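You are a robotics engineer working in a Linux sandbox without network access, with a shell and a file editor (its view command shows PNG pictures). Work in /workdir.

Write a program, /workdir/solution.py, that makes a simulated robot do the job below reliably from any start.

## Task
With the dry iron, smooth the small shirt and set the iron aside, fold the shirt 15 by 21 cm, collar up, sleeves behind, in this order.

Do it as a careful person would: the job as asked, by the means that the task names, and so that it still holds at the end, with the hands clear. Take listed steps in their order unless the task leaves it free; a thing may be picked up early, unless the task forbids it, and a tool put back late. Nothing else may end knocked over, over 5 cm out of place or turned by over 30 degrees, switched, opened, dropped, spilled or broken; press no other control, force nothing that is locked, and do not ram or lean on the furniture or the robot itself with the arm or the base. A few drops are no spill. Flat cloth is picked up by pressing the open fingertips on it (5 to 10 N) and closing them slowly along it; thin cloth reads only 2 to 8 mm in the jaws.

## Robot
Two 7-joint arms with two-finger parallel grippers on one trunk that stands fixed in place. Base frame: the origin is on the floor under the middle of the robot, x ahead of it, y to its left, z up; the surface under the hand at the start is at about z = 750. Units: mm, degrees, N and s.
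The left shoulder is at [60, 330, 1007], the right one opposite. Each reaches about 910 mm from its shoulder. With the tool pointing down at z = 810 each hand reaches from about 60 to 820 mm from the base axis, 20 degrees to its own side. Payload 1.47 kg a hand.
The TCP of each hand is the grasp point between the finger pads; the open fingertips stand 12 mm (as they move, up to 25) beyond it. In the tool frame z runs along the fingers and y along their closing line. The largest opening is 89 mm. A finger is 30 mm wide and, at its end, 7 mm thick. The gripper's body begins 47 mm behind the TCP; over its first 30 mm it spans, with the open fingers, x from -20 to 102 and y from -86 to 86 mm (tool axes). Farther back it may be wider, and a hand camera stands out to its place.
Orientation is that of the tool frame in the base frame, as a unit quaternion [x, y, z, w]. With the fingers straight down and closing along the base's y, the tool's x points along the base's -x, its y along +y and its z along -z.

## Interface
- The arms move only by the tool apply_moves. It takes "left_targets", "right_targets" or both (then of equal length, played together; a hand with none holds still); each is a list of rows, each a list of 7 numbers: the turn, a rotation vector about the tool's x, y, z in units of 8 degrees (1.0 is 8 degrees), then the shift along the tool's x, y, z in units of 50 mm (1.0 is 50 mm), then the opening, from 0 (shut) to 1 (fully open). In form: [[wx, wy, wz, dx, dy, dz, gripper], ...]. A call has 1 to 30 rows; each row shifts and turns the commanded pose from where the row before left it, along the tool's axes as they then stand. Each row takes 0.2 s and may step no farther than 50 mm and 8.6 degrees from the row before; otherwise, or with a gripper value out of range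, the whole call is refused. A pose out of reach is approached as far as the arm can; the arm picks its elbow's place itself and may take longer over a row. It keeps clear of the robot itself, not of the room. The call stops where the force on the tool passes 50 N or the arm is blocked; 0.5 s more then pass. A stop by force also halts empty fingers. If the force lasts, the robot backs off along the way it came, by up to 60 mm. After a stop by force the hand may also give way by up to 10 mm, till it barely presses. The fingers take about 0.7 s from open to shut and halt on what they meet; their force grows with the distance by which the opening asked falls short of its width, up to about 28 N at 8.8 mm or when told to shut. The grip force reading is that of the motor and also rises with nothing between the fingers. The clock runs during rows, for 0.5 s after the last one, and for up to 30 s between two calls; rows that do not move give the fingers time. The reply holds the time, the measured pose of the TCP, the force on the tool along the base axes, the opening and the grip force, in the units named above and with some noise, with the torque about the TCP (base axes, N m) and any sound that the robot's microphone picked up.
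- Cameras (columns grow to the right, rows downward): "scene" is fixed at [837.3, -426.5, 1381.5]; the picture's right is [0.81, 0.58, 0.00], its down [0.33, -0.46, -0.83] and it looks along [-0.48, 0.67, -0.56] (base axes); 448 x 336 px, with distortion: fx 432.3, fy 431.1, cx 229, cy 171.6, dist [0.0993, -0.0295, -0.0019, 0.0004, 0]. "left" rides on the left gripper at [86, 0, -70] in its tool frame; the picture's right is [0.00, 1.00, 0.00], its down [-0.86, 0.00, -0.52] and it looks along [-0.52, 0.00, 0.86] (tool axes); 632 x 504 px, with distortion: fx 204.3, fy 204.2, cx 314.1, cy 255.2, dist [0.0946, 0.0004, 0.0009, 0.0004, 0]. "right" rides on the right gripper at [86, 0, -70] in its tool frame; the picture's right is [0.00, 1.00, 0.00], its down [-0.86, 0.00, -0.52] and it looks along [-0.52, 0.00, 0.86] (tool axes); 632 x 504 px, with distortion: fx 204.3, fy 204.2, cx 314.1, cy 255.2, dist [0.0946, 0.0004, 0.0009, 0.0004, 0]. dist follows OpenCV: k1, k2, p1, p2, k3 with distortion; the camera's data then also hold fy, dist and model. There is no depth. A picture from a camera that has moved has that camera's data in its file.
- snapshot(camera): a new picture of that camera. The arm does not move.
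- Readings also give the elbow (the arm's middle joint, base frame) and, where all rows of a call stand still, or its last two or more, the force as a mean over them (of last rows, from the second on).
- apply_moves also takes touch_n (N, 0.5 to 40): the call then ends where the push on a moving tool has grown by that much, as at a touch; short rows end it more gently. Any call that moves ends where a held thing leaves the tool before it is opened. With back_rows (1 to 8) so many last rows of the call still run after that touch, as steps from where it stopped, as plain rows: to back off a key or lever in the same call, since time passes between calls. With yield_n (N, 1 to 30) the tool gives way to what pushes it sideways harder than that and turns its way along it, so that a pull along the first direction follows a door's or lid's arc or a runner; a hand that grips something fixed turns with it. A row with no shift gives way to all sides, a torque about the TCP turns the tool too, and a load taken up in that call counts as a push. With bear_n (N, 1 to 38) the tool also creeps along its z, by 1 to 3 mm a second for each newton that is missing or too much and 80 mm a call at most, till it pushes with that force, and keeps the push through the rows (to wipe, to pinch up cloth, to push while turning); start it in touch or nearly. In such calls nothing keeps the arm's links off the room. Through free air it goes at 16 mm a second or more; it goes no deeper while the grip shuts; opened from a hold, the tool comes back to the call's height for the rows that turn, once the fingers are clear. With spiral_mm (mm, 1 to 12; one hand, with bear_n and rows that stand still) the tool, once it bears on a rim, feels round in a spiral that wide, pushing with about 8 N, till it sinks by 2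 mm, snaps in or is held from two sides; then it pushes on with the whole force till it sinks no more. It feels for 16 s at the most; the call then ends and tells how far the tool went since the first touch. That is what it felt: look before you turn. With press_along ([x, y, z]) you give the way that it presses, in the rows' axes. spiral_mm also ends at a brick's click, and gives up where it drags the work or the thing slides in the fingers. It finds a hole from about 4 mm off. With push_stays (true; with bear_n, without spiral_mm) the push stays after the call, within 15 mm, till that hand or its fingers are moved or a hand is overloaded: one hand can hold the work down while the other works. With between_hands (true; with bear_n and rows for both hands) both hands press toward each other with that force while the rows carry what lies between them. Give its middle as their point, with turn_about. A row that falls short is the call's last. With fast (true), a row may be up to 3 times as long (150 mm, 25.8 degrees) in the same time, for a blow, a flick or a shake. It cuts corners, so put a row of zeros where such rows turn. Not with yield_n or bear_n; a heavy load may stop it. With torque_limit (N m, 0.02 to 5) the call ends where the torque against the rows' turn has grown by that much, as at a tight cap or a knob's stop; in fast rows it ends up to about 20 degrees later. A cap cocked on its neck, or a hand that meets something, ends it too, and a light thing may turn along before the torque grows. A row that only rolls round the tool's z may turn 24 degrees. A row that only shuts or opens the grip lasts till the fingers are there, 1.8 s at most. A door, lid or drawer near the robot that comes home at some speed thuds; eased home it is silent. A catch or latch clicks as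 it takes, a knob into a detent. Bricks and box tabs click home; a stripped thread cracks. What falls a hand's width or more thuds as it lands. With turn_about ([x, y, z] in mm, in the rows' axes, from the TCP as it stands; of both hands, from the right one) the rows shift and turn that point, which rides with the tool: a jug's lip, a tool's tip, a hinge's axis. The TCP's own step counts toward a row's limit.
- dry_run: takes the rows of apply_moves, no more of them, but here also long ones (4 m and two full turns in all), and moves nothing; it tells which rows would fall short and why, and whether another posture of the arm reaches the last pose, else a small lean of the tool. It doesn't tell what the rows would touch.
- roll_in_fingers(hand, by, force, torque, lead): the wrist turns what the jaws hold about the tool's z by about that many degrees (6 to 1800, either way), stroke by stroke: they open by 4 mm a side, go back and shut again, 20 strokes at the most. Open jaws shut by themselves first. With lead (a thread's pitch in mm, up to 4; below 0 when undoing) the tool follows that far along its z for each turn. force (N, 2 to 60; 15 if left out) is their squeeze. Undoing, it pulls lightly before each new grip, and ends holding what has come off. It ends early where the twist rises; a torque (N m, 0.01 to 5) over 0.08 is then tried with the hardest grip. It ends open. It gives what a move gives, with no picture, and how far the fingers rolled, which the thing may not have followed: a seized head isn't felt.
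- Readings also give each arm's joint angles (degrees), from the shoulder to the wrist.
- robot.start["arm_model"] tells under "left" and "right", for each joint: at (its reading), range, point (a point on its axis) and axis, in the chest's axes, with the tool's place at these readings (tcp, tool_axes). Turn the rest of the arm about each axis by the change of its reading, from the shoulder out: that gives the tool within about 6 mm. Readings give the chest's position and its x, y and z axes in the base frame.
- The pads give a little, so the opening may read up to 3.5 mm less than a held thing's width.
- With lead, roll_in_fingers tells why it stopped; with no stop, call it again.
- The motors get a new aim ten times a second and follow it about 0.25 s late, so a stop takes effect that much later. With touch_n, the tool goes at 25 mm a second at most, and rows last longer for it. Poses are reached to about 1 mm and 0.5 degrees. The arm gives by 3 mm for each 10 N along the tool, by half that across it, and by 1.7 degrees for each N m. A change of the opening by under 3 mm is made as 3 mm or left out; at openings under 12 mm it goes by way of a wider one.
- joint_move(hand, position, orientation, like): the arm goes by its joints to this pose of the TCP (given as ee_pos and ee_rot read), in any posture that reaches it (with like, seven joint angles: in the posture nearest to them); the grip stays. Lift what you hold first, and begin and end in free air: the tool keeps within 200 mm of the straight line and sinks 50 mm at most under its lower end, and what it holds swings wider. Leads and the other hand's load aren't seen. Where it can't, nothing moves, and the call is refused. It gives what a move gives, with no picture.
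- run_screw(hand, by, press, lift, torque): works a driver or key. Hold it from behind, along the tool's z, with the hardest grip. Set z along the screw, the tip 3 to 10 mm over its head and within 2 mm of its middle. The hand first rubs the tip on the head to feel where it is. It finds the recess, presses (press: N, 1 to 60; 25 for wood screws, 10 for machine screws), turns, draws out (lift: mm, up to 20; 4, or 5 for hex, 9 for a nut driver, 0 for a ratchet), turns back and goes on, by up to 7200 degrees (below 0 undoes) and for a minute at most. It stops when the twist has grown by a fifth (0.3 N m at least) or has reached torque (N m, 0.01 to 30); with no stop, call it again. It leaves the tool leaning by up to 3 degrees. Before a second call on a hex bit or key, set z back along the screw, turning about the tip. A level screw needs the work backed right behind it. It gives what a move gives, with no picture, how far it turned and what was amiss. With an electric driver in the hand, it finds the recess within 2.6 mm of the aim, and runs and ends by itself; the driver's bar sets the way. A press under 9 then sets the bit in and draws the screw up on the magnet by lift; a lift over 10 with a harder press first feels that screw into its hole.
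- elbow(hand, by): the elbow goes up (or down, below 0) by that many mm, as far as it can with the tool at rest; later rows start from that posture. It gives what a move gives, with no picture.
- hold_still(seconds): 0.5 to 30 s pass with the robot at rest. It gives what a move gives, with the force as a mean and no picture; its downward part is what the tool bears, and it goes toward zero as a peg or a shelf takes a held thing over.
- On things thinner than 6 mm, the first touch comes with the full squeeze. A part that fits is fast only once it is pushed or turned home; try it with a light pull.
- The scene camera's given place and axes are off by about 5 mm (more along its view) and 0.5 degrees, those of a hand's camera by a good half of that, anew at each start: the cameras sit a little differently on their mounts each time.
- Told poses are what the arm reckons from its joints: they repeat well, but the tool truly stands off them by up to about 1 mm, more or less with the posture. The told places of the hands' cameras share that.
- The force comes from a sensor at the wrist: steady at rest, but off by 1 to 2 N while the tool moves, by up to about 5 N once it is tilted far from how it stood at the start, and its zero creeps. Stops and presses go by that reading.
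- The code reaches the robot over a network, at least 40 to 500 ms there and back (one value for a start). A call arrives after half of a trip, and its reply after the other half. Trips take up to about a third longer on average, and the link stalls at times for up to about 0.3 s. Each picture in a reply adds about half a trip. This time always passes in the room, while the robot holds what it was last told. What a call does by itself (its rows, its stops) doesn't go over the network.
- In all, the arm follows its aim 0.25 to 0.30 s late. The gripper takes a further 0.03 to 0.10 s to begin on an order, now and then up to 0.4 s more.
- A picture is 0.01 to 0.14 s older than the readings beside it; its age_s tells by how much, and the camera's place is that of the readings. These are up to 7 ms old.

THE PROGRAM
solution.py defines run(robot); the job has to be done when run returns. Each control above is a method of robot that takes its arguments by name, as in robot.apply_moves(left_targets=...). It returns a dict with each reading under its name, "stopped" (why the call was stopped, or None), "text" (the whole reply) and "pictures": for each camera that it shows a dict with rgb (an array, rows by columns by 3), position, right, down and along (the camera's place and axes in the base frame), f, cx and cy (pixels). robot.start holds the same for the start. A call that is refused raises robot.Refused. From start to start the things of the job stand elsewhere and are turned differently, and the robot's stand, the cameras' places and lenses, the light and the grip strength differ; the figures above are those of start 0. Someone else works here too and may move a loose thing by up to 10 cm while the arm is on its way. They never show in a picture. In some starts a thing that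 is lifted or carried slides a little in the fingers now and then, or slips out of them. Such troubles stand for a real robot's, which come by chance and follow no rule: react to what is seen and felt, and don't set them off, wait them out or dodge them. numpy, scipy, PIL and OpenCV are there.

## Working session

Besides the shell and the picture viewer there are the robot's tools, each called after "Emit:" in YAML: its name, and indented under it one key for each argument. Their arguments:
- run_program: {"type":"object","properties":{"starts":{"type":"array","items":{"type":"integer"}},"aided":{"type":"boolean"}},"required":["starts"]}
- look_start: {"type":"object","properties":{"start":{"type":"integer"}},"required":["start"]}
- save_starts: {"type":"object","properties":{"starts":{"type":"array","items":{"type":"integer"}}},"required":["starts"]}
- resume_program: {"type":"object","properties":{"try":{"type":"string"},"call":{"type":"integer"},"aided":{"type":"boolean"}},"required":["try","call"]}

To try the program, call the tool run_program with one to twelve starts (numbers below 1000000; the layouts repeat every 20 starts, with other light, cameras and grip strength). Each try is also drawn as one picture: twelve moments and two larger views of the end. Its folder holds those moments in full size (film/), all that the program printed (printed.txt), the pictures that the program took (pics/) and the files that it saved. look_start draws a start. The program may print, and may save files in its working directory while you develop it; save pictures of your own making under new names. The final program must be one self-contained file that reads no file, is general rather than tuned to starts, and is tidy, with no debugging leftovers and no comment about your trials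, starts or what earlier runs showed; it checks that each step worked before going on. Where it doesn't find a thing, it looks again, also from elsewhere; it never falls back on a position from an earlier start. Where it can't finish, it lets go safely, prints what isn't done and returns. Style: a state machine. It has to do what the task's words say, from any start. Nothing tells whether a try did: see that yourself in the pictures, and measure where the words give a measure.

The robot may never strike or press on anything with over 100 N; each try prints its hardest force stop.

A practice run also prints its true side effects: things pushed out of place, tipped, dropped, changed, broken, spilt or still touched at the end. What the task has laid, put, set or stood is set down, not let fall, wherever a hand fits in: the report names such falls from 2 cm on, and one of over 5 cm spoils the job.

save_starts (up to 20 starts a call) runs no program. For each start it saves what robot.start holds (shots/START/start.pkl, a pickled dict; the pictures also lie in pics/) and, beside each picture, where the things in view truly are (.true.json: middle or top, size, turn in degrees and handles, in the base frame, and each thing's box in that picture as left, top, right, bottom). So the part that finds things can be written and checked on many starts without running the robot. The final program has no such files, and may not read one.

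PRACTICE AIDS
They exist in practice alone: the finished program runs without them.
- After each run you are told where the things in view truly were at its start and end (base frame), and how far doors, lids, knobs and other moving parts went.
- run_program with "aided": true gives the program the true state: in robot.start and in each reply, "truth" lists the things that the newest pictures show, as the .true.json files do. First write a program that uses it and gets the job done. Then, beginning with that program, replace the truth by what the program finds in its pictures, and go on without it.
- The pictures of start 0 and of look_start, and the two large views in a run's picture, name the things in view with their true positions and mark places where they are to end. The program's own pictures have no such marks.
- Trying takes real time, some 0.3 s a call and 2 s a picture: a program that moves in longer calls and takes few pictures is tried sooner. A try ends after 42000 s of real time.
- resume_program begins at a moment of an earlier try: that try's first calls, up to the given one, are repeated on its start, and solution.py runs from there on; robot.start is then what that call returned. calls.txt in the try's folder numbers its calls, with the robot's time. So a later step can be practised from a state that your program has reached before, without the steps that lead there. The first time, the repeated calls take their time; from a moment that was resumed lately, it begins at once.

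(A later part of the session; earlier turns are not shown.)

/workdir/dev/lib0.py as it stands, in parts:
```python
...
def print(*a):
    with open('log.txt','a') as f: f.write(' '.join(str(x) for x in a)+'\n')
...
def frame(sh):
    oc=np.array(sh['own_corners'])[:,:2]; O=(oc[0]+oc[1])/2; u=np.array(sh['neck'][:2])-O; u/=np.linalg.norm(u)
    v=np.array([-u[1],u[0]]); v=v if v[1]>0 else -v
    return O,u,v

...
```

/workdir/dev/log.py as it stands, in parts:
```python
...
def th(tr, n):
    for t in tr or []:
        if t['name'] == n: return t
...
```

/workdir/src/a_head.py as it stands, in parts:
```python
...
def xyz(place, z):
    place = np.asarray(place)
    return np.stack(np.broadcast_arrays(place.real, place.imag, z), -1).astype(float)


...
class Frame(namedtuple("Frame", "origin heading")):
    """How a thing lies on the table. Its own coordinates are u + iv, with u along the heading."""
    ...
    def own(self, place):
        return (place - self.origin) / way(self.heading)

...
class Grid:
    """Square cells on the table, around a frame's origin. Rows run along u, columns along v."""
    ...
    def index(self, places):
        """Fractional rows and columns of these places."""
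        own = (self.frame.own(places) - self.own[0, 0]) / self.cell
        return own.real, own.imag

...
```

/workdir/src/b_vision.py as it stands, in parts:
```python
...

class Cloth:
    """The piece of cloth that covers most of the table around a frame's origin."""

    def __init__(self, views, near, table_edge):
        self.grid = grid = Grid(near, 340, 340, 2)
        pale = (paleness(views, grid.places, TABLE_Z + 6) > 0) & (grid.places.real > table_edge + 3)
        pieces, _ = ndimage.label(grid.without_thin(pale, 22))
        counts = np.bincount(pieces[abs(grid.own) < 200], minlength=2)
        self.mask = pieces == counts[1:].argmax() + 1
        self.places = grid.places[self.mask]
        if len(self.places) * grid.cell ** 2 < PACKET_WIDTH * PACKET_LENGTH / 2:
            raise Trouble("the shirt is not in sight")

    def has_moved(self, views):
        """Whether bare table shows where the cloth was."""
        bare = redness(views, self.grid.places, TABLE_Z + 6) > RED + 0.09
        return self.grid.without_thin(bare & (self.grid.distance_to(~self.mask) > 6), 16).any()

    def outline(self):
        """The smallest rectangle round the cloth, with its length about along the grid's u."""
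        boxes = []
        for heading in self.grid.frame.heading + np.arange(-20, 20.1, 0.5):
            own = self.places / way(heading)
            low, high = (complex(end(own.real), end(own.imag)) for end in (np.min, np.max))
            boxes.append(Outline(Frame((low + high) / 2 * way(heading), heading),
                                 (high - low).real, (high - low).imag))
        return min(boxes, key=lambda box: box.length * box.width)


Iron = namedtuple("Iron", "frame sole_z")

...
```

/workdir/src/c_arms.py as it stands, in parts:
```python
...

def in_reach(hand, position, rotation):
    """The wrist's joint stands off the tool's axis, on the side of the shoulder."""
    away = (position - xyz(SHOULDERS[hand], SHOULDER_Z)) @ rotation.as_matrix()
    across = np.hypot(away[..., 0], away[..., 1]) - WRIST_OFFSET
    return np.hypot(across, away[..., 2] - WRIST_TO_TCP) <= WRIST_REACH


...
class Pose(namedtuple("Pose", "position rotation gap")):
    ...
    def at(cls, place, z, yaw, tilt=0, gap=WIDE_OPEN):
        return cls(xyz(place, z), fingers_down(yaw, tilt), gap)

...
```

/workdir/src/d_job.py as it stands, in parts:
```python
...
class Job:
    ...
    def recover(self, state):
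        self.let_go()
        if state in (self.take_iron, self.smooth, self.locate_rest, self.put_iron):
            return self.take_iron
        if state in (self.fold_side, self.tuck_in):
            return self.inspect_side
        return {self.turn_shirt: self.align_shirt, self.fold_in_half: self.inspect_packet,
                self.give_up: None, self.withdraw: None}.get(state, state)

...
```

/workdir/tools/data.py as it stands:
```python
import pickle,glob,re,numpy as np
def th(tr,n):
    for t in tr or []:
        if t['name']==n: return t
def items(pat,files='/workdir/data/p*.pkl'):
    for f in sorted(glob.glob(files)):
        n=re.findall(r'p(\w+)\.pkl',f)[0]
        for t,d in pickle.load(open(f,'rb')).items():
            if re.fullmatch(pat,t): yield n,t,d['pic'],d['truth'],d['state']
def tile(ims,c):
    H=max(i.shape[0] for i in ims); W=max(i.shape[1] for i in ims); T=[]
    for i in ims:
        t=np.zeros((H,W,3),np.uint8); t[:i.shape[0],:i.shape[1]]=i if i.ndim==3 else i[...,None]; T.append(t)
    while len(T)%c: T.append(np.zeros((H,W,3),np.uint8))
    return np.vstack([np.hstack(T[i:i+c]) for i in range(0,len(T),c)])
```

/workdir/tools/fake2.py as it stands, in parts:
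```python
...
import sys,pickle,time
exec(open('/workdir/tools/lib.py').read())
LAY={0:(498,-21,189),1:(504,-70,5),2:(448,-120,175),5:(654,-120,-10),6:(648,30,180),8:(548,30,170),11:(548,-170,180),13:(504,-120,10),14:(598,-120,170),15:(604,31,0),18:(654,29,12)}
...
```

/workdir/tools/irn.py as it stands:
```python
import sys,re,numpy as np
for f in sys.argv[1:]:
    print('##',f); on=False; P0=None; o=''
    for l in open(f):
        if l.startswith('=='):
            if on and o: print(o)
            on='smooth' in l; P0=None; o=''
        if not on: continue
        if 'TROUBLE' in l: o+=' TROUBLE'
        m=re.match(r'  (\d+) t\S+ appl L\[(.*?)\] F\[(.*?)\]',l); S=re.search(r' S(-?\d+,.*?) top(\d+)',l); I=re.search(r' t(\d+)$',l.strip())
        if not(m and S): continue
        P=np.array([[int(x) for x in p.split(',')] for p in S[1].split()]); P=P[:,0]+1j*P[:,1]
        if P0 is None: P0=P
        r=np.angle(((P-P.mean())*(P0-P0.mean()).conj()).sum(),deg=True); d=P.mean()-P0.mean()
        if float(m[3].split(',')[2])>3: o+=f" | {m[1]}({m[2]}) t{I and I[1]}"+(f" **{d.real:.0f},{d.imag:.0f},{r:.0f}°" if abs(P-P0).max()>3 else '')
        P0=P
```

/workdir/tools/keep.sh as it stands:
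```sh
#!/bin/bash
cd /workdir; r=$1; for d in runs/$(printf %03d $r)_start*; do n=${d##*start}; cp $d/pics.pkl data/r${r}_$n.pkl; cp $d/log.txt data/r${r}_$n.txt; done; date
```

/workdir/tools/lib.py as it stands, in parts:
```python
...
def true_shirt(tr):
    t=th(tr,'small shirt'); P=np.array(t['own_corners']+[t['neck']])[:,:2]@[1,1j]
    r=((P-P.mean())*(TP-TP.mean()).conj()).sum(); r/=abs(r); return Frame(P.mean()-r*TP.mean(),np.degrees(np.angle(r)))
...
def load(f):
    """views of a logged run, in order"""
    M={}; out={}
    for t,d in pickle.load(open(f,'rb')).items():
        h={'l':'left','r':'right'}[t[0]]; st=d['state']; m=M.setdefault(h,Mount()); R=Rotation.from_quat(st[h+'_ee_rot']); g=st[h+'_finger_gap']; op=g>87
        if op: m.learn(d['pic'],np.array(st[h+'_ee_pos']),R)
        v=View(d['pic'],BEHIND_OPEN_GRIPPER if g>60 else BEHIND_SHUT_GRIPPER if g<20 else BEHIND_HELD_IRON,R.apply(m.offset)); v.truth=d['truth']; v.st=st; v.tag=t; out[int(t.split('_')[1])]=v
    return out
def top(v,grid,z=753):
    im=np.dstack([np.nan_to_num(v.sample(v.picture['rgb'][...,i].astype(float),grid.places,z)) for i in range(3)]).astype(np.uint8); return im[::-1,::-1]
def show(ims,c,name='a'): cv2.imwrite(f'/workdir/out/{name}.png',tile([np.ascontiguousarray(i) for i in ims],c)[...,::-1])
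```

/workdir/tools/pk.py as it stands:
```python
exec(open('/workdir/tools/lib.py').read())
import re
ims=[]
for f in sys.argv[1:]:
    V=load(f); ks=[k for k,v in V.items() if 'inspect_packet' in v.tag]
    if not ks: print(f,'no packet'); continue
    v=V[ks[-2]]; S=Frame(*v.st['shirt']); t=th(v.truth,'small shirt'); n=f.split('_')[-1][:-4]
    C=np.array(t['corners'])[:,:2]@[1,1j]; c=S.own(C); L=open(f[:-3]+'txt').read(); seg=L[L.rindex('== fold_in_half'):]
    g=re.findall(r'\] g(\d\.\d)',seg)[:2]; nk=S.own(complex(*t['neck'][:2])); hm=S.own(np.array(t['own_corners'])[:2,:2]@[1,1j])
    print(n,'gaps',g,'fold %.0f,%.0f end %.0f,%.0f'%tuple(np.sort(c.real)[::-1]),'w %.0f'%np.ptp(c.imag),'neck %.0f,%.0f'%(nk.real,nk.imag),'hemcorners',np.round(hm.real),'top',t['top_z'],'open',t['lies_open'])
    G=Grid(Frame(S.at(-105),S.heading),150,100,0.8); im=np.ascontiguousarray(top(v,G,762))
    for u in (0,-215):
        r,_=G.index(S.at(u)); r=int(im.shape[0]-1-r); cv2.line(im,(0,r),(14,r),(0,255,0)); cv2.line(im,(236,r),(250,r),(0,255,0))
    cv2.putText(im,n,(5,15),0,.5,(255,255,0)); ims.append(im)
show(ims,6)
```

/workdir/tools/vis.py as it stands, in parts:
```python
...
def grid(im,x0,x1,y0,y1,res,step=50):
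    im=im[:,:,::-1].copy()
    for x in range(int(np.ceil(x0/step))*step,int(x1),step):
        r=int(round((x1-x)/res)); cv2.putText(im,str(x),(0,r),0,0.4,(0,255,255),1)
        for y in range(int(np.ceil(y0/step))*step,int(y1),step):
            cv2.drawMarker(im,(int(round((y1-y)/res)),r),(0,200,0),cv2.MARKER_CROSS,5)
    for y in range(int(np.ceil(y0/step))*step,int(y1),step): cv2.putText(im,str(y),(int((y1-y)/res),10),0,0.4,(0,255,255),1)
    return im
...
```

```bash
cd /workdir && tools/keep.sh 18 && python3 tools/pk.py data/r18_*.pkl; python3 tools/irn.py data/r18_*.txt | cut -c1-200
```

```text
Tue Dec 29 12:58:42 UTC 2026
240 gaps ['0.0', '3.2'] fold 4,-1 end -204,-206 w 151 neck -186,-2 hemcorners [-170. -171.] top 791.0 open 0.25
242 gaps ['0.0', '2.8'] fold 7,2 end -210,-211 w 148 neck -182,-5 hemcorners [-177. -172.] top 782.0 open 0.27
243 gaps ['0.0', '3.1'] fold 1,-1 end -205,-208 w 140 neck -186,4 hemcorners [-167. -158.] top 790.0 open 0.24
245 gaps ['0.0', '3.2'] fold -4,-4 end -212,-214 w 142 neck -184,-5 hemcorners [-180. -171.] top 786.0 open 0.26
247 gaps ['0.0', '3.7'] fold 1,1 end -201,-202 w 149 neck -186,-2 hemcorners [-163. -165.] top 788.0 open 0.25
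249 gaps ['0.0', '2.6'] fold -3,-4 end -211,-212 w 150 neck -186,-6 hemcorners [-176. -170.] top 786.0 open 0.25
250 gaps ['0.0', '3.2'] fold 2,-4 end -205,-211 w 148 neck -186,5 hemcorners [-166. -171.] top 784.0 open 0.25
252 gaps ['0.0', '3.2'] fold -3,-4 end -206,-207 w 147 neck -187,-6 hemcorners [-172. -161.] top 789.0 open 0.26
255 gaps ['0.0', '7.6'] fold 8,5 end -205,-206 w 147 neck -183,-1 hemcorners [-162. -166.] top 788.0 open 0.26
256 gaps ['0.0', '3.6'] fold 2,1 end -203,-205 w 142 neck -185,-2 hemcorners [-169. -165.] top 784.0 open 0.25
257 gaps ['0.0', '3.1'] fold 4,-1 end -206,-209 w 148 neck -183,-1 hemcorners [-172. -172.] top 789.0 open 0.26
258 gaps ['0.0', '3.2'] fold 3,-4 end -209,-209 w 136 neck -189,-2 hemcorners [-173. -170.] top 785.0 open 0.25
## data/r18_240.txt
 | 38(639,120,847) t0 | 39(556,139,847) t0 | 40(468,140,846) t0 **1,0,0° | 41(501,37,846) t0 **-1,-0,-0° | 42(452,-34,846) t0 **3,-8,2° | 43(480,-67,845) t0 **-1,-0,0° | 44(586,-73,845) t0 | 45(560,48
## data/r18_242.txt
 | 38(536,78,849) t0 | 39(413,83,848) t0 | 40(368,-9,848) t0 | 41(373,-128,848) t0 | 42(365,-183,847) t0 **3,-7,1° | 43(448,-152,847) t0 | 44(542,-117,847) t0 | 45(575,-16,846) t1 | 46(473,-53,846) t0
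## data/r18_243.txt
 | 38(677,126,847) t0 | 39(598,143,847) t0 | 40(504,144,847) t0 **1,0,0° | 41(539,41,847) t0 **-1,-0,-0° | 42(491,-30,846) t0 **6,-16,3° | 43(520,-64,846) t0 **2,-1,0° | 44(626,-67,846) t0 **2,-1,-0° 
## data/r18_245.txt
 | 38(643,51,849) t0 | 39(541,44,847) t0 **1,0,0° | 40(574,-68,846) t0 **-1,-0,-0° | 41(532,-145,845) t0 **1,-2,0° | 42(643,-54,845) t0 **-1,0,0° | 45(646,-142,843) t0 **3,-1,-0° | 46(692,-89,841) t0 
## data/r18_247.txt
 | 38(686,121,849) t0 | 39(610,139,848) t0 | 40(515,141,846) t0 **1,0,0° | 41(547,38,846) t0 | 42(500,-33,846) t0 **1,-2,0° | 43(526,-68,845) t0 | 44(634,-71,845) t0 | 45(605,48,845) t0 | 48(697,-30,8
## data/r18_249.txt
 | 38(628,67,847) t0 | 39(550,84,846) t0 | 40(456,84,844) t0 **1,0,0° | 41(490,-18,843) t0 **-1,-0,-0° | 42(444,-89,842) t0 **3,-7,1° | 43(473,-122,842) t0 **1,-1,0° | 44(578,-127,841) t0 | 45(550,-5,
## data/r18_250.txt
 | 38(676,124,847) t0 | 39(598,140,847) t0 | 40(506,141,846) t0 **1,0,0° | 41(538,39,846) t0 **-1,-0,-0° | 42(492,-32,846) t0 **4,-13,2° | 43(521,-66,845) t0 **2,-1,0° | 44(626,-70,845) t0 | 45(596,50
## data/r18_252.txt
 | 38(681,122,848) t0 | 39(608,127,848) t0 | 40(536,110,847) t0 **1,-1,0° | 41(533,37,847) t0 **-1,0,-0° | 42(487,-40,846) t0 | 43(535,-31,846) t0 **5,-13,3° | 44(596,-15,845) t0 | 45(602,47,845) t0 |
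## data/r18_255.txt
 | 38(678,175,848) t0 | 39(599,189,848) t0 | 40(506,189,847) t0 **1,0,0° | 41(541,87,848) t0 **-1,-0,-0° | 42(495,15,847) t0 **4,-9,2° | 43(523,-18,847) t0 **1,-0,0° | 44(629,-21,847) t0 **2,-1,-0° | 
## data/r18_256.txt
 | 38(608,32,848) t0 | 39(487,36,847) t1 | 40(441,-58,845) t1 **1,-0,0° | 41(446,-176,844) t0 **-1,0,-0° | 42(437,-231,844) t0 **2,-3,1° | 43(517,-133,843) t0 | 44(544,-101,843) t0 | 47(560,-177,845) 
## data/r18_257.txt
 | 38(678,174,847) t0 | 39(599,190,847) t0 | 40(506,191,847) t0 **1,0,0° | 41(539,89,847) t0 **-1,-0,-0° | 42(493,18,846) t0 **4,-12,2° | 43(520,-17,846) t0 **1,-1,0° | 44(627,-19,846) t0 | 45(600,100
## data/r18_258.txt
 | 38(705,226,848) t0 | 39(595,193,847) t0 **1,1,-0° | 40(537,130,846) t0 **-1,-1,0° | 41(568,28,846) t0 | 42(526,-60,846) t0 **3,-5,1° | 43(621,-31,846) t0 **3,-1,-0° | 44(641,85,846) t0 | 47(747,-88
```

View /workdir/out/a.png

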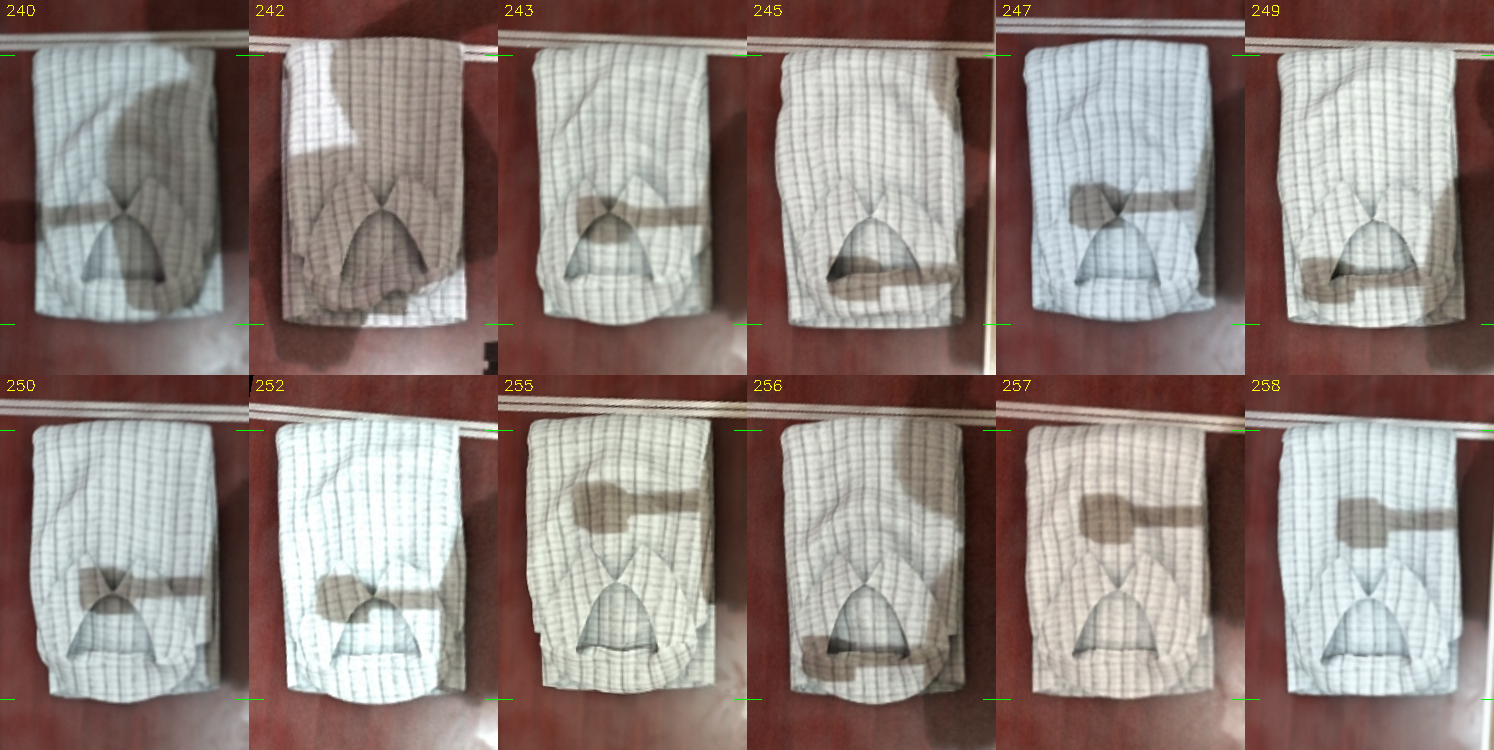

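```bash
cd /workdir && cat > tools/pm.py <<'E'
exec(open('/workdir/tools/lib.py').read())
ims=[]
for f in sys.argv[1:]:
    V=load(f); ks=[k for k,v in V.items() if 'inspect_packet' in v.tag]
    if not ks: continue
    vs=[V[k] for k in ks[-2:]]; v=vs[0]; S=Frame(*v.st['shirt']); t=th(v.truth,'small shirt'); n=f.split('_')[-1][:-4]
    near=Frame(S.at(-105),S.heading); c=Cloth(vs,near,v.st['edge']); o=c.outline()
    C=np.array(t['corners'])[:,:2]@[1,1j]
    print(n,'read %.0f x %.0f'%(o.width,o.length),'size',t.get('size'),[np.round(x.picture['position']-xyz(near.origin,750)).tolist() for x in vs])
    G=Grid(near,150,100,1)
    for x in vs:
        im=np.ascontiguousarray(top(x,G,756)); r,q=c.grid.index(G.places); m=ndimage.map_coordinates(c.mask*1.,[r,q],order=0)[::-1,::-1]>0
        im[m^ndimage.binary_erosion(m)]=(0,255,0)
        for p in C:
            r,q=G.index(p); cv2.circle(im,(int(im.shape[1]-1-q),int(im.shape[0]-1-r)),2,(0,0,255),-1)
        cv2.putText(im,n,(5,15),0,.5,(255,255,0)); ims.append(im)
show(ims,8)
E
python3 tools/pm.py data/r18_*.pkl; python3 -c "
exec(open('/workdir/tools/lib.py').read())
V=load('data/r18_247.pkl'); v=list(V.values())[-1]; print(th(v.truth,'small shirt'))"
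```

```text
240 read 151 x 239 size None [[-24.0, 97.0, 317.0], [-19.0, -214.0, 319.0]]
242 read 148 x 232 size None [[36.0, 141.0, 328.0], [37.0, -170.0, 325.0]]
243 read 142 x 230 size None [[-63.0, 100.0, 320.0], [-61.0, -210.0, 322.0]]
245 read 152 x 228 size None [[-61.0, 136.0, 321.0], [-61.0, -172.0, 320.0]]
247 read 153 x 227 size None [[-65.0, 84.0, 324.0], [-65.0, -228.0, 326.0]]
249 read 148 x 228 size None [[-62.0, 140.0, 323.0], [-62.0, -173.0, 325.0]]
250 read 154 x 242 size None [[-69.0, 94.0, 323.0], [-67.0, -218.0, 324.0]]
252 read 152 x 232 size None [[-64.0, 101.0, 311.0], [-69.0, -210.0, 314.0]]
255 read 150 x 238 size None [[-65.0, 46.0, 329.0], [-62.0, -265.0, 327.0]]
256 read 146 x 226 size None [[-64.0, 142.0, 320.0], [-65.0, -167.0, 319.0]]
257 read 151 x 232 size None [[-66.0, 48.0, 323.0], [-63.0, -260.0, 326.0]]
258 read 148 x 234 size None [[-65.0, 59.0, 324.0], [-64.0, -249.0, 323.0]]
{'name': 'small shirt', 'centre': [474.0, 93.0, 763.0], 'corners': [[549.0, 8.0, 762.0], [542.0, 211.0, 751.0], [399.0, 209.0, 751.0], [405.0, 7.0, 759.0]], 'top_z': 788.0, 'own_corners': [[470.0, 171.0, 763.0], [483.0, 173.0, 761.0], [489.0, 150.0, 763.0], [440.0, 135.0, 758.0]], 'lies_open': 0.25, 'neck': [472.0, 194.0, 765.0]}
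```

View /workdir/out/a.png

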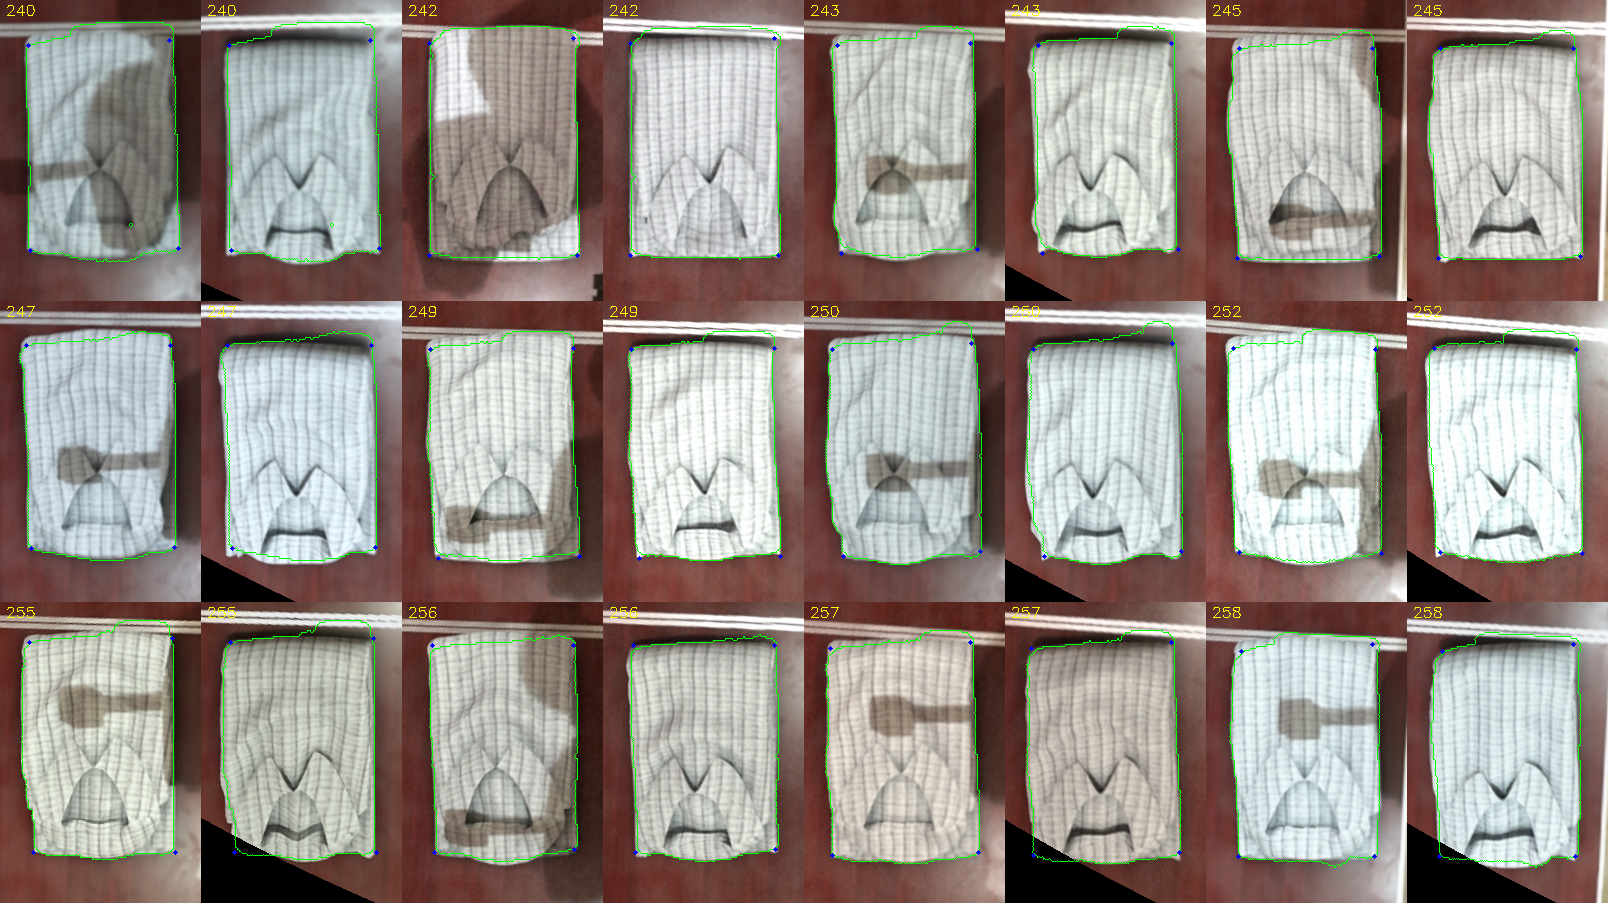

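```bash
cd /workdir && sed -n '/== locate_iron/,/== fold_side/p' data/r18_242.txt | sed 's/ S-[0-9].*top[0-9]*//' | cut -c1-210
```

```text
== locate_iron real 564
  21 t39.2 join R[320,-501,1000] F[0.2,-0.1,0.0] g0.0 q[-36,-44,-3,152,9,61,-42] I[544, 252, 861] y0 t0
  22 t41.0 join L[520,330,1070] F[0.5,0.0,0.3] g88.8 q[-2,-26,2,137,1,38,-1] I[544, 252, 861] y0 t0
  23 t41.0 snap l_23_locate_iron I[544, 252, 861] y0 t0
  24 t43.6 appl L[520,330,1000] F[0.7,0.4,-0.1] g88.8 I[544, 252, 861] y0 t0
  25 t47.6 join L[536,248,1000] F[-0.3,-0.4,-0.1] g88.8 q[-72,15,88,110,-16,71,-158] I[544, 252, 861] y0 t0
   -> shirt ((470-98j), (-90.4)) iron ((535+248j), (0)) I[544, 252, 861] y0 t0
== take_iron real 602
  26 t48.9 appl L[534,249,921] F[-0.4,0.0,0.4] g88.8 I[544, 252, 861] y0 t0
  27 t48.9 snap l_27_take_iron I[544, 252, 861] y0 t0
  28 t51.6 appl L[544,256,853] F[0.2,0.2,0.0] g64.0 I[544, 252, 861] y0 t0
  29 t53.1 appl L[544,256,852] F[1.8,-2.0,-0.1] g28.0 I[544, 256, 861] y-2 t0
  30 t54.4 appl L[544,257,885] F[0.7,0.0,-8.9] g28.0 I[543, 257, 894] y-1 t0
   -> shirt ((470-98j), (-90.4)) iron ((544+256j), (-2)) I[543, 257, 894] y-1 t0
== smooth real 647
  31 t59.9 appl L[470,-54,886] F[0.4,-0.1,-8.9] g28.0 I[470, -55, 895] y138 t0
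  32 t59.9 snap l_32_smooth I[470, -55, 895] y138 t0
  33 t61.7 elbo L[470,-54,886] F[0.1,-0.2,-9.1] g28.0 q[-13,50,75,98,-51,73,32] I[470, -55, 895] y138 t0
  34 t63.0 appl L[470,-54,860] F[-0.3,-0.3,-8.6] g28.0 I[470, -55, 869] y138 t0
  35 t64.9 appl L[470,-55,846] F[0.3,0.5,-6.0] g28.0 q[-12,53,72,101,-54,69,34] STOP stopped in row 5 (left hand): the force on the tool changed by as much as was asked; the c I[471, -55, 854] y138 t0
  36 t66.1 appl L[470,-55,845] F[-0.1,-0.4,-0.1] g33.6 I[471, -55, 854] y138 t0
  37 t67.5 appl L[470,-54,849] F[0.6,0.3,0.3] g28.0 I[471, -55, 854] y138 t0
  38 t74.2 appl L[536,78,849] F[-0.3,-2.1,5.5] g28.0 q[-30,47,71,107,-50,64,18] I[537, 77, 853] y138 t0
  39 t81.0 appl L[413,83,848] F[1.5,-1.1,4.7] g28.0 q[-47,33,86,132,-42,54,24] I[414, 82, 853] y138 t0
  40 t87.7 appl L[368,-9,848] F[2.8,-0.7,4.3] g28.0 q[-25,30,77,127,-38,52,33] I[369, -10, 853] y138 t0
  41 t94.4 appl L[373,-128,848] F[-0.8,-1.6,6.1] g28.0 q[6,40,59,104,-39,60,39] I[374, -129, 853] y138 t0
  42 t101.2 appl L[365,-183,847] F[2.3,2.3,6.1] g28.0 q[20,44,52,92,-38,63,40] I[366, -184, 853] y138 t0
  43 t107.9 appl L[448,-152,847] F[-0.7,2.0,6.4] g28.0 q[17,46,47,85,-36,65,30] I[449, -153, 854] y138 t0
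  44 t114.6 appl L[542,-117,847] F[-2.2,1.5,7.3] g28.0 q[17,52,41,71,-34,69,17] I[544, -118, 853] y138 t0
  45 t121.4 appl L[575,-16,846] F[-2.3,-0.5,6.1] g28.0 q[5,43,40,86,-30,62,9] I[577, -18, 853] y138 t1
  46 t124.3 appl L[473,-53,846] F[1.4,0.3,5.6] g28.0 q[6,32,43,103,-27,55,19] I[474, -54, 854] y138 t0
  47 t125.8 appl L[473,-53,846] F[-0.5,-0.1,0.0] g33.6 I[475, -53, 854] y138 t0
  48 t128.4 appl L[467,-54,845] F[1.5,1.0,0.0] g28.0 I[471, -58, 854] y138 t0
  49 t135.1 appl L[562,-135,844] F[-1.4,1.1,6.0] g28.0 q[16,42,33,92,-36,35,23] I[566, -138, 853] y138 t0
  50 t140.2 appl L[473,-55,844] F[2.4,-1.0,6.0] g28.0 q[6,22,36,123,-32,22,24] I[478, -59, 854] y138 t0
  51 t141.8 appl L[474,-55,844] F[0.7,0.4,0.1] g33.6 I[478, -59, 854] y138 t0
  52 t143.9 appl L[468,-51,845] F[0.5,1.5,1.2] g28.4 I[478, -60, 854] y138 t0
  53 t146.1 appl L[468,-52,889] F[-0.3,0.2,-0.2] g0.0 q[8,27,41,102,-20,59,14] STOP stopped in row 4 (left hand): the held thing left the tool; the commanded pose is now the  I[467, -51, 854] y138 t0
   TROUBLE a move was stopped: stopped in row 4 (left hand): the held thing left the tool; the commanded pose is now the measured one
  54 t147.6 appl L[468,-52,889] F[-0.3,0.1,-0.3] g64.0 I[467, -50, 854] y138 t0
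  55 t148.7 appl L[468,-52,924] F[-0.2,0.4,-0.2] g64.0 I[467, -50, 854] y138 t0
  56 t149.8 appl L[468,-53,925] F[-0.2,0.0,-0.2] g64.0 I[467, -50, 854] y138 t0
  57 t151.2 appl R[320,-500,1000] F[0.1,-0.2,0.2] g30.0 I[467, -50, 854] y138 t0
  58 t152.3 appl R[320,-500,1000] F[0.1,-0.3,0.0] g30.0 I[467, -50, 854] y138 t0
== take_iron real 6015
  59 t153.7 appl L[468,-52,922] F[-0.3,-0.1,0.1] g88.8 I[467, -50, 854] y138 t0
  60 t153.7 snap l_60_take_iron I[467, -50, 854] y138 t0
  61 t156.7 appl L[468,-54,847] F[-0.6,0.1,-0.2] g64.0 I[467, -50, 854] y138 t0
  62 t158.2 appl L[470,-55,849] F[1.0,0.4,0.3] g28.0 I[466, -51, 854] y137 t0
  63 t159.7 appl L[469,-55,885] F[0.2,-0.2,-9.2] g28.0 I[465, -51, 890] y137 t0
   -> shirt ((470-98j), (-90.4)) iron ((469-55j), (137)) I[465, -51, 890] y137 t0
== locate_rest real 6084
  64 t161.8 appl L[452,2,886] F[0.3,-0.3,-8.9] g28.0 I[448, 5, 891] y138 t1
  65 t161.8 snap l_65_locate_rest I[448, 5, 891] y138 t1
   -> shirt ((470-98j), (-90.4)) iron ((469-55j), (137)) I[448, 5, 891] y138 t1
== put_iron real 6111
  66 t167.6 appl L[544,256,886] F[0.5,-0.2,-9.1] g28.0 I[550, 256, 888] y-1 t5
  67 t168.7 appl L[544,257,868] F[0.5,0.1,-9.0] g28.0 I[550, 256, 869] y-2 t5
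  68 t170.1 appl L[544,257,864] F[0.4,-0.3,-8.9] g28.0 q[-44,19,56,121,-21,50,-159] STOP stopped in row 3 (left hand): the force on the tool changed by as much as was asked; the c I[550, 257, 866] y-2 t3
  69 t171.4 appl L[544,257,865] F[-0.3,-0.1,-0.3] g63.6 I[555, 257, 861] y-2 t0
  70 t172.8 appl L[544,257,925] F[0.1,0.2,-0.4] g63.6 I[555, 257, 861] y-2 t0
  71 t174.2 appl L[545,256,922] F[0.2,-0.5,-0.3] g88.8 I[555, 257, 861] y-2 t0
  72 t174.2 snap l_72_put_iron I[555, 257, 861] y-2 t0
  73 t176.5 appl L[554,260,1001] F[-0.4,0.0,0.0] g88.4 I[555, 257, 861] y-2 t0
  74 t180.1 join L[280,480,1000] F[-0.3,-0.2,-0.1] g88.4 q[-34,-43,0,148,0,75,-34] I[555, 257, 861] y-2 t0
   -> shirt ((470-98j), (-90.4)) iron ((554+261j), (-3)) I[555, 257, 861] y-2 t0
== align_shirt real 6234
  75 t183.7 appl L[280,480,1000] F[0.0,-0.4,-0.2] g88.8 R[340,42,985] F[0.4,-0.3,0.3] g0.0 I[555, 257, 861] y-2 t0
  76 t183.7 snap r_76_align_shirt I[555, 257, 861] y-2 t0
  77 t186.3 appl L[280,480,1000] F[0.0,-0.3,-0.2] g88.4 R[339,-268,984] F[0.3,-0.5,0.6] g0.0 I[555, 257, 861] y-2 t0
  78 t186.3 snap r_78_align_shirt I[555, 257, 861] y-2 t0
   -> shirt ((462-102j), (-88.8)) iron ((554+261j), (-3)) I[555, 257, 861] y-2 t0
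== fold_side real 6256
```

```bash
cd /workdir && cat > tools/pm2.py <<'E'
exec(open('/workdir/tools/lib.py').read())
import inspect
src=open('/workdir/src/b_vision.py').read(); i=src.index('class Cloth'); j=src.index('Iron = namedtuple')
exec(src[i:j].replace('TABLE_Z + 6','TABLE_Z + HZ'))
for f in sys.argv[1:]:
    V=load(f); ks=[k for k,v in V.items() if 'inspect_packet' in v.tag]
    if not ks: continue
    vs=[V[k] for k in ks[-2:]]; v=vs[0]; S=Frame(*v.st['shirt']); t=th(v.truth,'small shirt'); n=f.split('/')[-1][:-4]
    near=Frame(S.at(-105),S.heading); C=S.own(np.array(t['corners'])[:,:2]@[1,1j]); u=np.sort(C.real); w=np.sort(C.imag)
    s=f'{n} true {w[2:].mean()-w[:2].mean():.0f}x{u[2:].mean()-u[:2].mean():.0f} (max {np.ptp(w):.0f}x{np.ptp(u):.0f})'
    for HZ in (6,14,22):
        c=Cloth(vs,near,v.st['edge']); o=c.outline(); own=o.frame.own(c.places)
        s+=f' | z{HZ} box {o.width:.0f}x{o.length:.0f} pct '+'x'.join('%.0f'%(np.ptp(np.percentile(a,(10,90)))/.8) for a in (own.imag,own.real))
    print(s)
E
python3 tools/pm2.py data/r18_*.pkl data/r17_*.pkl
```

```text
r18_240 true 145x206 (max 151x210) | z6 box 151x239 pct 148x228 | z14 box 147x228 pct 144x218 | z22 box 143x212 pct 140x207
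r18_242 true 146x215 (max 148x217) | z6 box 148x232 pct 147x230 | z14 box 146x218 pct 142x217 | z22 box 142x206 pct 138x202
r18_243 true 134x207 (max 140x210) | z6 box 142x230 pct 139x217 | z14 box 139x216 pct 136x209 | z22 box 135x205 pct 132x199
r18_245 true 138x209 (max 142x210) | z6 box 152x228 pct 145x217 | z14 box 150x216 pct 142x210 | z22 box 146x204 pct 140x200
r18_247 true 144x203 (max 149x203) | z6 box 153x227 pct 148x218 | z14 box 149x221 pct 144x213 | z22 box 145x209 pct 141x200
r18_249 true 142x208 (max 150x209) | z6 box 148x228 pct 144x219 | z14 box 145x216 pct 139x210 | z22 box 140x206 pct 135x200
r18_250 true 138x207 (max 148x213) | z6 box 154x242 pct 148x220 | z14 box 150x227 pct 145x213 | z22 box 146x215 pct 141x201
r18_252 true 141x203 (max 147x204) | z6 box 152x232 pct 148x220 | z14 box 148x221 pct 144x211 | z22 box 144x209 pct 140x200
r18_255 true 143x212 (max 147x214) | z6 box 150x238 pct 147x225 | z14 box 148x230 pct 145x217 | z22 box 144x224 pct 140x208
r18_256 true 141x206 (max 142x207) | z6 box 146x226 pct 145x215 | z14 box 144x215 pct 140x209 | z22 box 139x208 pct 135x199
r18_257 true 143x209 (max 148x213) | z6 box 151x232 pct 147x221 | z14 box 148x224 pct 144x214 | z22 box 143x221 pct 140x206
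r18_258 true 134x209 (max 136x212) | z6 box 148x234 pct 143x220 | z14 box 144x222 pct 138x213 | z22 box 140x216 pct 135x205
r17_0 true 138x209 (max 138x212) | z6 box 146x226 pct 138x220 | z14 box 142x216 pct 137x210 | z22 box 138x202 pct 133x195
r17_1 true 133x216 (max 143x219) | z6 box 144x240 pct 140x228 | z14 box 140x224 pct 137x218 | z22 box 138x212 pct 132x210
r17_11 true 139x215 (max 140x219) | z6 box 148x235 pct 142x225 | z14 box 145x223 pct 139x217 | z22 box 141x211 pct 135x208
r17_13 true 136x208 (max 142x214) | z6 box 144x246 pct 140x227 | z14 box 140x234 pct 135x218 | z22 box 136x218 pct 132x210
r17_14 true 134x211 (max 137x213) | z6 box 140x232 pct 140x223 | z14 box 138x228 pct 135x215 | z22 box 134x214 pct 132x208
r17_18 true 136x217 (max 141x220) | z6 box 150x241 pct 142x227 | z14 box 147x232 pct 139x221 | z22 box 142x230 pct 134x214
r17_19 true 140x220 (max 150x224) | z6 box 150x246 pct 145x235 | z14 box 144x232 pct 140x225 | z22 box 140x216 pct 136x212
r17_2 true 139x205 (max 142x206) | z6 box 144x254 pct 139x237 | z14 box 140x238 pct 135x225 | z22 box 136x225 pct 132x215
r17_4 true 135x226 (max 139x227) | z6 box 150x244 pct 140x240 | z14 box 145x233 pct 137x227 | z22 box 141x218 pct 134x212
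r17_5 true 143x230 (max 153x232) | z6 box 152x248 pct 145x245 | z14 box 146x236 pct 142x232 | z22 box 144x220 pct 138x218
r17_6 true 143x212 (max 147x216) | z6 box 147x230 pct 144x223 | z14 box 143x224 pct 140x217 | z22 box 140x220 pct 137x209
r17_8 true 135x211 (max 139x213) | z6 box 154x234 pct 147x222 | z14 box 150x228 pct 142x217 | z22 box 146x222 pct 138x210
```

```bash
cd /workdir && cat > tools/off.py <<'E'
import sys,re,numpy as np
for f in sys.argv[1:]:
    L=open(f).read(); seg=L[L.index('== take_iron'):L.index('== fold_side')] if '== fold_side' in L else L
    out=[];prev=None
    for l in seg.split('\n'):
        m=re.search(r'^\s+(\d+) t([\d.]+) appl L\[(\d+),(-?\d+),(\d+)\] F\[.*?,(-?[\d.]+)\] g([\d.]+).* I\[(\d+), (-?\d+), (\d+)\] y(-?\d+) t(\d+)',l)
        if not m: continue
        n,t,x,y,z,fz,g,ix,iy,iz,yaw,tl=map(float,m.groups())
        d=complex(x-ix,y-iy)/np.exp(1j*np.radians(yaw))
        k='L' if g>30 else 'A' if fz<-6 else 'S' if fz>3 else 'G'
        if g>40: continue
        s=f"{k}{d.real:.0f}/{iz-z:.0f}"+(f"t{tl:.0f}" if tl>1 else '')
        if prev==k and k in 'SA': out[-1]=out[-1].split('>')[0]+'>'+s
        else: out.append(s)
        prev=k
    print(f[-7:-4],' '.join(out))
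E
python3 tools/off.py data/r18_*.txt data/r16_*.txt
```

```text
240 G-4/6 A-3/5>A-3/5 L-3/5 G-3/6 S-3/6>S-3/8 L-3/9 G-0/9 S-1/9>S-1/10 L-0/10 G1/8 A1/8>A1/8
242 G0/9 A1/9>A1/9 G1/8 L1/9 G1/5 S1/4>S1/8 L1/8 G6/9 S5/9>S6/10 L6/10 G13/9 G-1/-35 G-6/5 A-6/5>A-6/2t3
243 G-2/6 A-2/5>A-2/6 G-2/6 L-1/6 G-1/6 S-1/6>S-1/8 L-1/8 G3/10 S3/10>S2/11 L3/12 G3/10 A3/9>A4/9
245 G-1/7 A-2/7>A-1/7 G-1/6 L-0/8 G-2/4 S-2/5>S-3/9 L-2/9 G-2/9 S-1/11>S-2/13 L-1/13 G1/11 A1/11>A0/10
247 G-5/6 A-6/6>A-5/6 L-5/6 G-4/5 S-4/4>S-6/9 L-5/9 G-3/9 S-3/9>S-4/11 L-3/11 G-0/10 A-1/9>A-1/8
249 G-2/8 A-2/7>A-2/7 L-3/8 G-1/5 S-1/6>S-2/14 L-2/14 G-0/9 S-0/10>S-0/12 L-0/12 G-1/8 A-1/8>A0/7
250 G-5/9 A-5/8>A-5/8 L-4/9 G-4/6 S-3/6>S-3/9 L-3/9 G-3/9 S-3/9>S-3/10 L-3/10 G1/10 A2/9>A1/9
252 G-1/8 A-1/7>A-1/7 L0/7 G-0/5 S-1/5>S-1/9 L-0/9 G4/10 S4/10>S4/12 L5/12 G9/10 A8/9>A8/9
255 G-3/7 A-3/8>A-3/7 L-1/7 G-2/6 S-2/5>S-1/7 L-2/7 G3/10 S3/10>S3/10 L3/10 G6/9 A6/8>A5/8
256 G-3/8 A-3/8>A-3/7 L-3/8 G-3/5 S-2/5>S-3/11 L-3/11 G-1/8 S-1/9>S-1/12 L-1/12 G-1/9 A-1/9>A-1/9
257 G-3/8 A-3/8>A-4/8 G-3/8 L-2/8 G-2/6 S-3/6>S-3/8 L-3/9 G4/10 S4/9>S4/11 L6/11 G6/8 A6/8>A5/8
258 G-4/7 A-4/7>A-4/6 L-4/6 G-4/6 S-4/5>S-4/8 L-3/8 G-0/10 S1/10>S-0/11 L1/12 G3/10 A3/10>A3/9
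6_0 G-2/7 A-2/7>A-3/6 L-3/6 G-3/6 S-2/5>S-3/8 L-3/8 G1/9 S1/9>S1/9 L1/10 G8/10 A8/9>A8/9
6_1 G-3/7 A-3/6>A-3/6 G-3/6 L-4/7 G-3/5 S-4/4>S-3/8 L-3/7 G-1/8 S-2/8>S-1/9 L-1/9 G1/9 A1/9>A1/9 L-99/57 L-99/82 L-118/85 L-118/-62
_11 G-5/7 A-5/7>A-5/6 L-4/6 G-4/6 S-5/6>S-3/8 L-4/8 G-3/10 S-3/10>S-3/11 L-3/12 G-3/14 A-3/13>A-4/13
_13 G-2/7 A-3/7>A-3/7 G-2/7 L-2/7 G-2/5 S-2/4>S-3/8 L-2/8 G-1/9 S-0/9>S-1/9 L-0/10 G-0/9 A-1/8>A0/9 L-162/57 L-161/82 L-132/85 L-131/-62
_14 G-3/7 A-3/6>A-3/6 L-4/7 G-5/5 S-4/6>S-4/9 L-4/9 G-2/11 S-1/12>S-3/13 L-1/13 G1/10 A2/10>A2/9t4
_18 G-8/4 A-9/4>A-8/4 G-8/4 L-8/4 G-8/5 G-8/5 S-8/5 G-8/6 G-8/7 S-8/7 L-6/9 G-5/4 S-6/4 G-5/5 G-6/6 L-6/8 G-4/4 A-4/5>A-5/4
_19 G-4/5 A-4/5>A-4/5 L-4/5 G-4/6 S-4/5>S-4/7 L-4/7 G-1/9 S-1/9>S-1/9 L-1/10 G4/10 A4/9>A4/9
6_2 G-3/6 A-3/6>A-4/6 L-3/7 G-2/5 S-2/5>S-3/7 L-2/7 G2/10 S2/10>S1/10 L3/10 G4/9 A4/9>A4/8
6_4 G-1/7 A-1/7>A-1/6 G-1/6 L-1/6 G-0/6 G-1/6 G-1/6 G-0/7 G-0/7 G-0/7 S-0/6 L-0/8 G-1/6 G-1/5 S-0/6>S-1/6 L0/7 G-1/5 A-0/4>A0/5 L-102/56 L-103/81 L-127/84 L-128/-61 G-2/7 A-2/7>A-2/6 L-1/6 G-1/6 S-1/6 G-1/7 S-1/7 G-1/7 G-1/8 S-3/10 L-2/10 G-2/6 S-3/6>S-2/7 L-1/8 G-3/5 A-3/4>A-3/4 L-167/56 L-167/81 L-129/84 L-129/-62
6_5 G-3/8 A-3/7>A-3/8 G-3/7 L-3/7 G-3/6 S-3/6>S-2/8 L-1/8 G-1/10 S-2/11>S-2/11 L-2/11 G-3/9 A-1/9>A-2/9
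6_6 G-11/5 A-11/5>A-12/5 G-12/5 L-12/5 G-12/5 S-11/5>S-12/6 L-11/6 G-9/9 S-8/9>S-8/10 L-8/10 G-7/8 A-8/8>A-7/8 L-146/58 L-144/80 L-146/83 L-146/-60
6_8 G-1/9 A-1/8>A-2/4 L-2/4 G-2/6 S-2/6 G-2/6 G-2/6 S-1/6 G-1/7 S-3/9 L-3/12 G-3/5 G-3/4 S-4/5 G-3/5 L-3/7 G-2/4 A-3/4>A-3/0t9 G-3/0t8 A-3/2 L-83/56 L-83/82 L-118/85 L-118/-61 L-117/56 L-118/81 L-98/84 L-99/-62 G0/7 A0/7 G-19/-34t3 G-6/4t3 A-5/4t3>A-6/4t2 L-5/3 G-5/5 S-6/5>S-4/6 G-4/5 S-6/5>S-6/6 L-5/6 G-4/6 G-3/6 S-3/7 G-3/7 L-3/8 G-3/5 A-3/5>A-3/5 L-86/57 L-86/81 L-118/84 L-118/-61 G-2/9 A-2/9>A-3/8 G-1/8 L-1/10 G-2/5 G-1/6 G-1/5 S-1/6>S-1/7 L-1/7 G-1/7 G-1/6 G-1/7 G-1/7 L1/9 G-1/5 A-0/5>A0/5
```

```bash
cd /workdir && cat > tools/off2.py <<'E'
import sys,re,numpy as np
for f in sys.argv[1:]:
    L=open(f).read(); seg=L[L.index('== smooth'):L.index('== locate_rest')]
    R=[]
    for l in seg.split('\n'):
        m=re.search(r'^\s+(\d+) t([\d.]+) appl L\[(\d+),(-?\d+),(\d+)\] F\[.*?,(-?[\d.]+)\] g([\d.]+).* I\[(\d+), (-?\d+), (\d+)\] y(-?\d+) t(\d+)',l)
        if m: R.append(list(map(float,m.groups())))
    w=np.exp(1j*np.radians(138)); mid=complex(*R[0][2:4]); s=''
    c=lambda z:f'({z.real:.0f},{z.imag:.0f})'
    for a,b in zip(R,R[1:]):
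        if 30<a[6]<40:
            p,q=complex(*a[2:4]),complex(*b[2:4]); s+=f" | want{c((mid-p)/w)} hand{c((q-p)/w)} iron{c((complex(*b[7:9])-complex(*a[7:9]))/w)} z{a[4]:.0f}>{b[4]:.0f}"
    print(f[-7:-4],s)
E
python3 tools/off2.py data/r18_*.txt
```

```text
240  | want(-0,-1) hand(-0,-0) iron(-0,-0) z849>848 | want(0,1) hand(2,3) iron(-1,4) z845>845 | want(-1,0) hand(1,-0) iron(-0,-0) z844>846
242  | want(1,-1) hand(1,-1) iron(-0,-0) z845>849 | want(2,3) hand(4,5) iron(-0,6) z846>845 | want(4,2) hand(7,1) iron(-1,1) z844>845
243  | want(1,-0) hand(1,-1) iron(-0,-0) z848>848 | want(2,-1) hand(3,-1) iron(-1,-1) z846>844 | want(1,3) hand(3,4) iron(3,4) z842>844
245  | want(-1,-1) hand(-1,0) iron(1,1) z846>850 | want(-1,-2) hand(-0,-3) iron(-0,-3) z845>845 | want(0,4) hand(3,8) iron(0,8) z841>843
247  | want(-1,-3) hand(-0,-1) iron(-1,-1) z848>849 | want(-0,-3) hand(2,-1) iron(-0,-1) z845>845 | want(-0,-0) hand(4,3) iron(1,3) z843>844
249  | want(1,-1) hand(1,-1) iron(-1,-1) z846>849 | want(1,2) hand(2,4) iron(-1,4) z840>845 | want(-1,0) hand(-1,-1) iron(-0,-0) z842>846
250  | want(-0,-1) hand(-0,-1) iron(1,-1) z845>848 | want(-1,-1) hand(-0,-0) iron(-0,-0) z845>845 | want(0,3) hand(3,4) iron(-1,4) z844>844
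252  | want(-1,-1) hand(-1,-1) iron(-1,1) z847>849 | want(1,-0) hand(4,-0) iron(-0,-0) z845>844 | want(-1,4) hand(2,6) iron(-1,6) z842>844
255  | want(-1,-2) hand(-1,-1) iron(-0,-0) z847>848 | want(1,1) hand(5,3) iron(-1,4) z847>844 | want(-1,-1) hand(2,1) iron(-1,1) z844>845
256  | want(1,1) hand(-0,-0) iron(-0,-0) z846>849 | want(1,2) hand(1,-0) iron(-0,-0) z843>846 | want(0,1) hand(0,1) iron(1,2) z842>845
257  | want(1,-0) hand(-0,-1) iron(-0,-0) z846>848 | want(4,2) hand(6,3) iron(-1,2) z845>844 | want(0,1) hand(1,1) iron(1,1) z843>846
258  | want(1,-1) hand(1,-1) iron(-0,-0) z848>848 | want(3,-5) hand(5,-5) iron(2,-6) z846>844 | want(2,3) hand(2,6) iron(-0,6) z842>844
```

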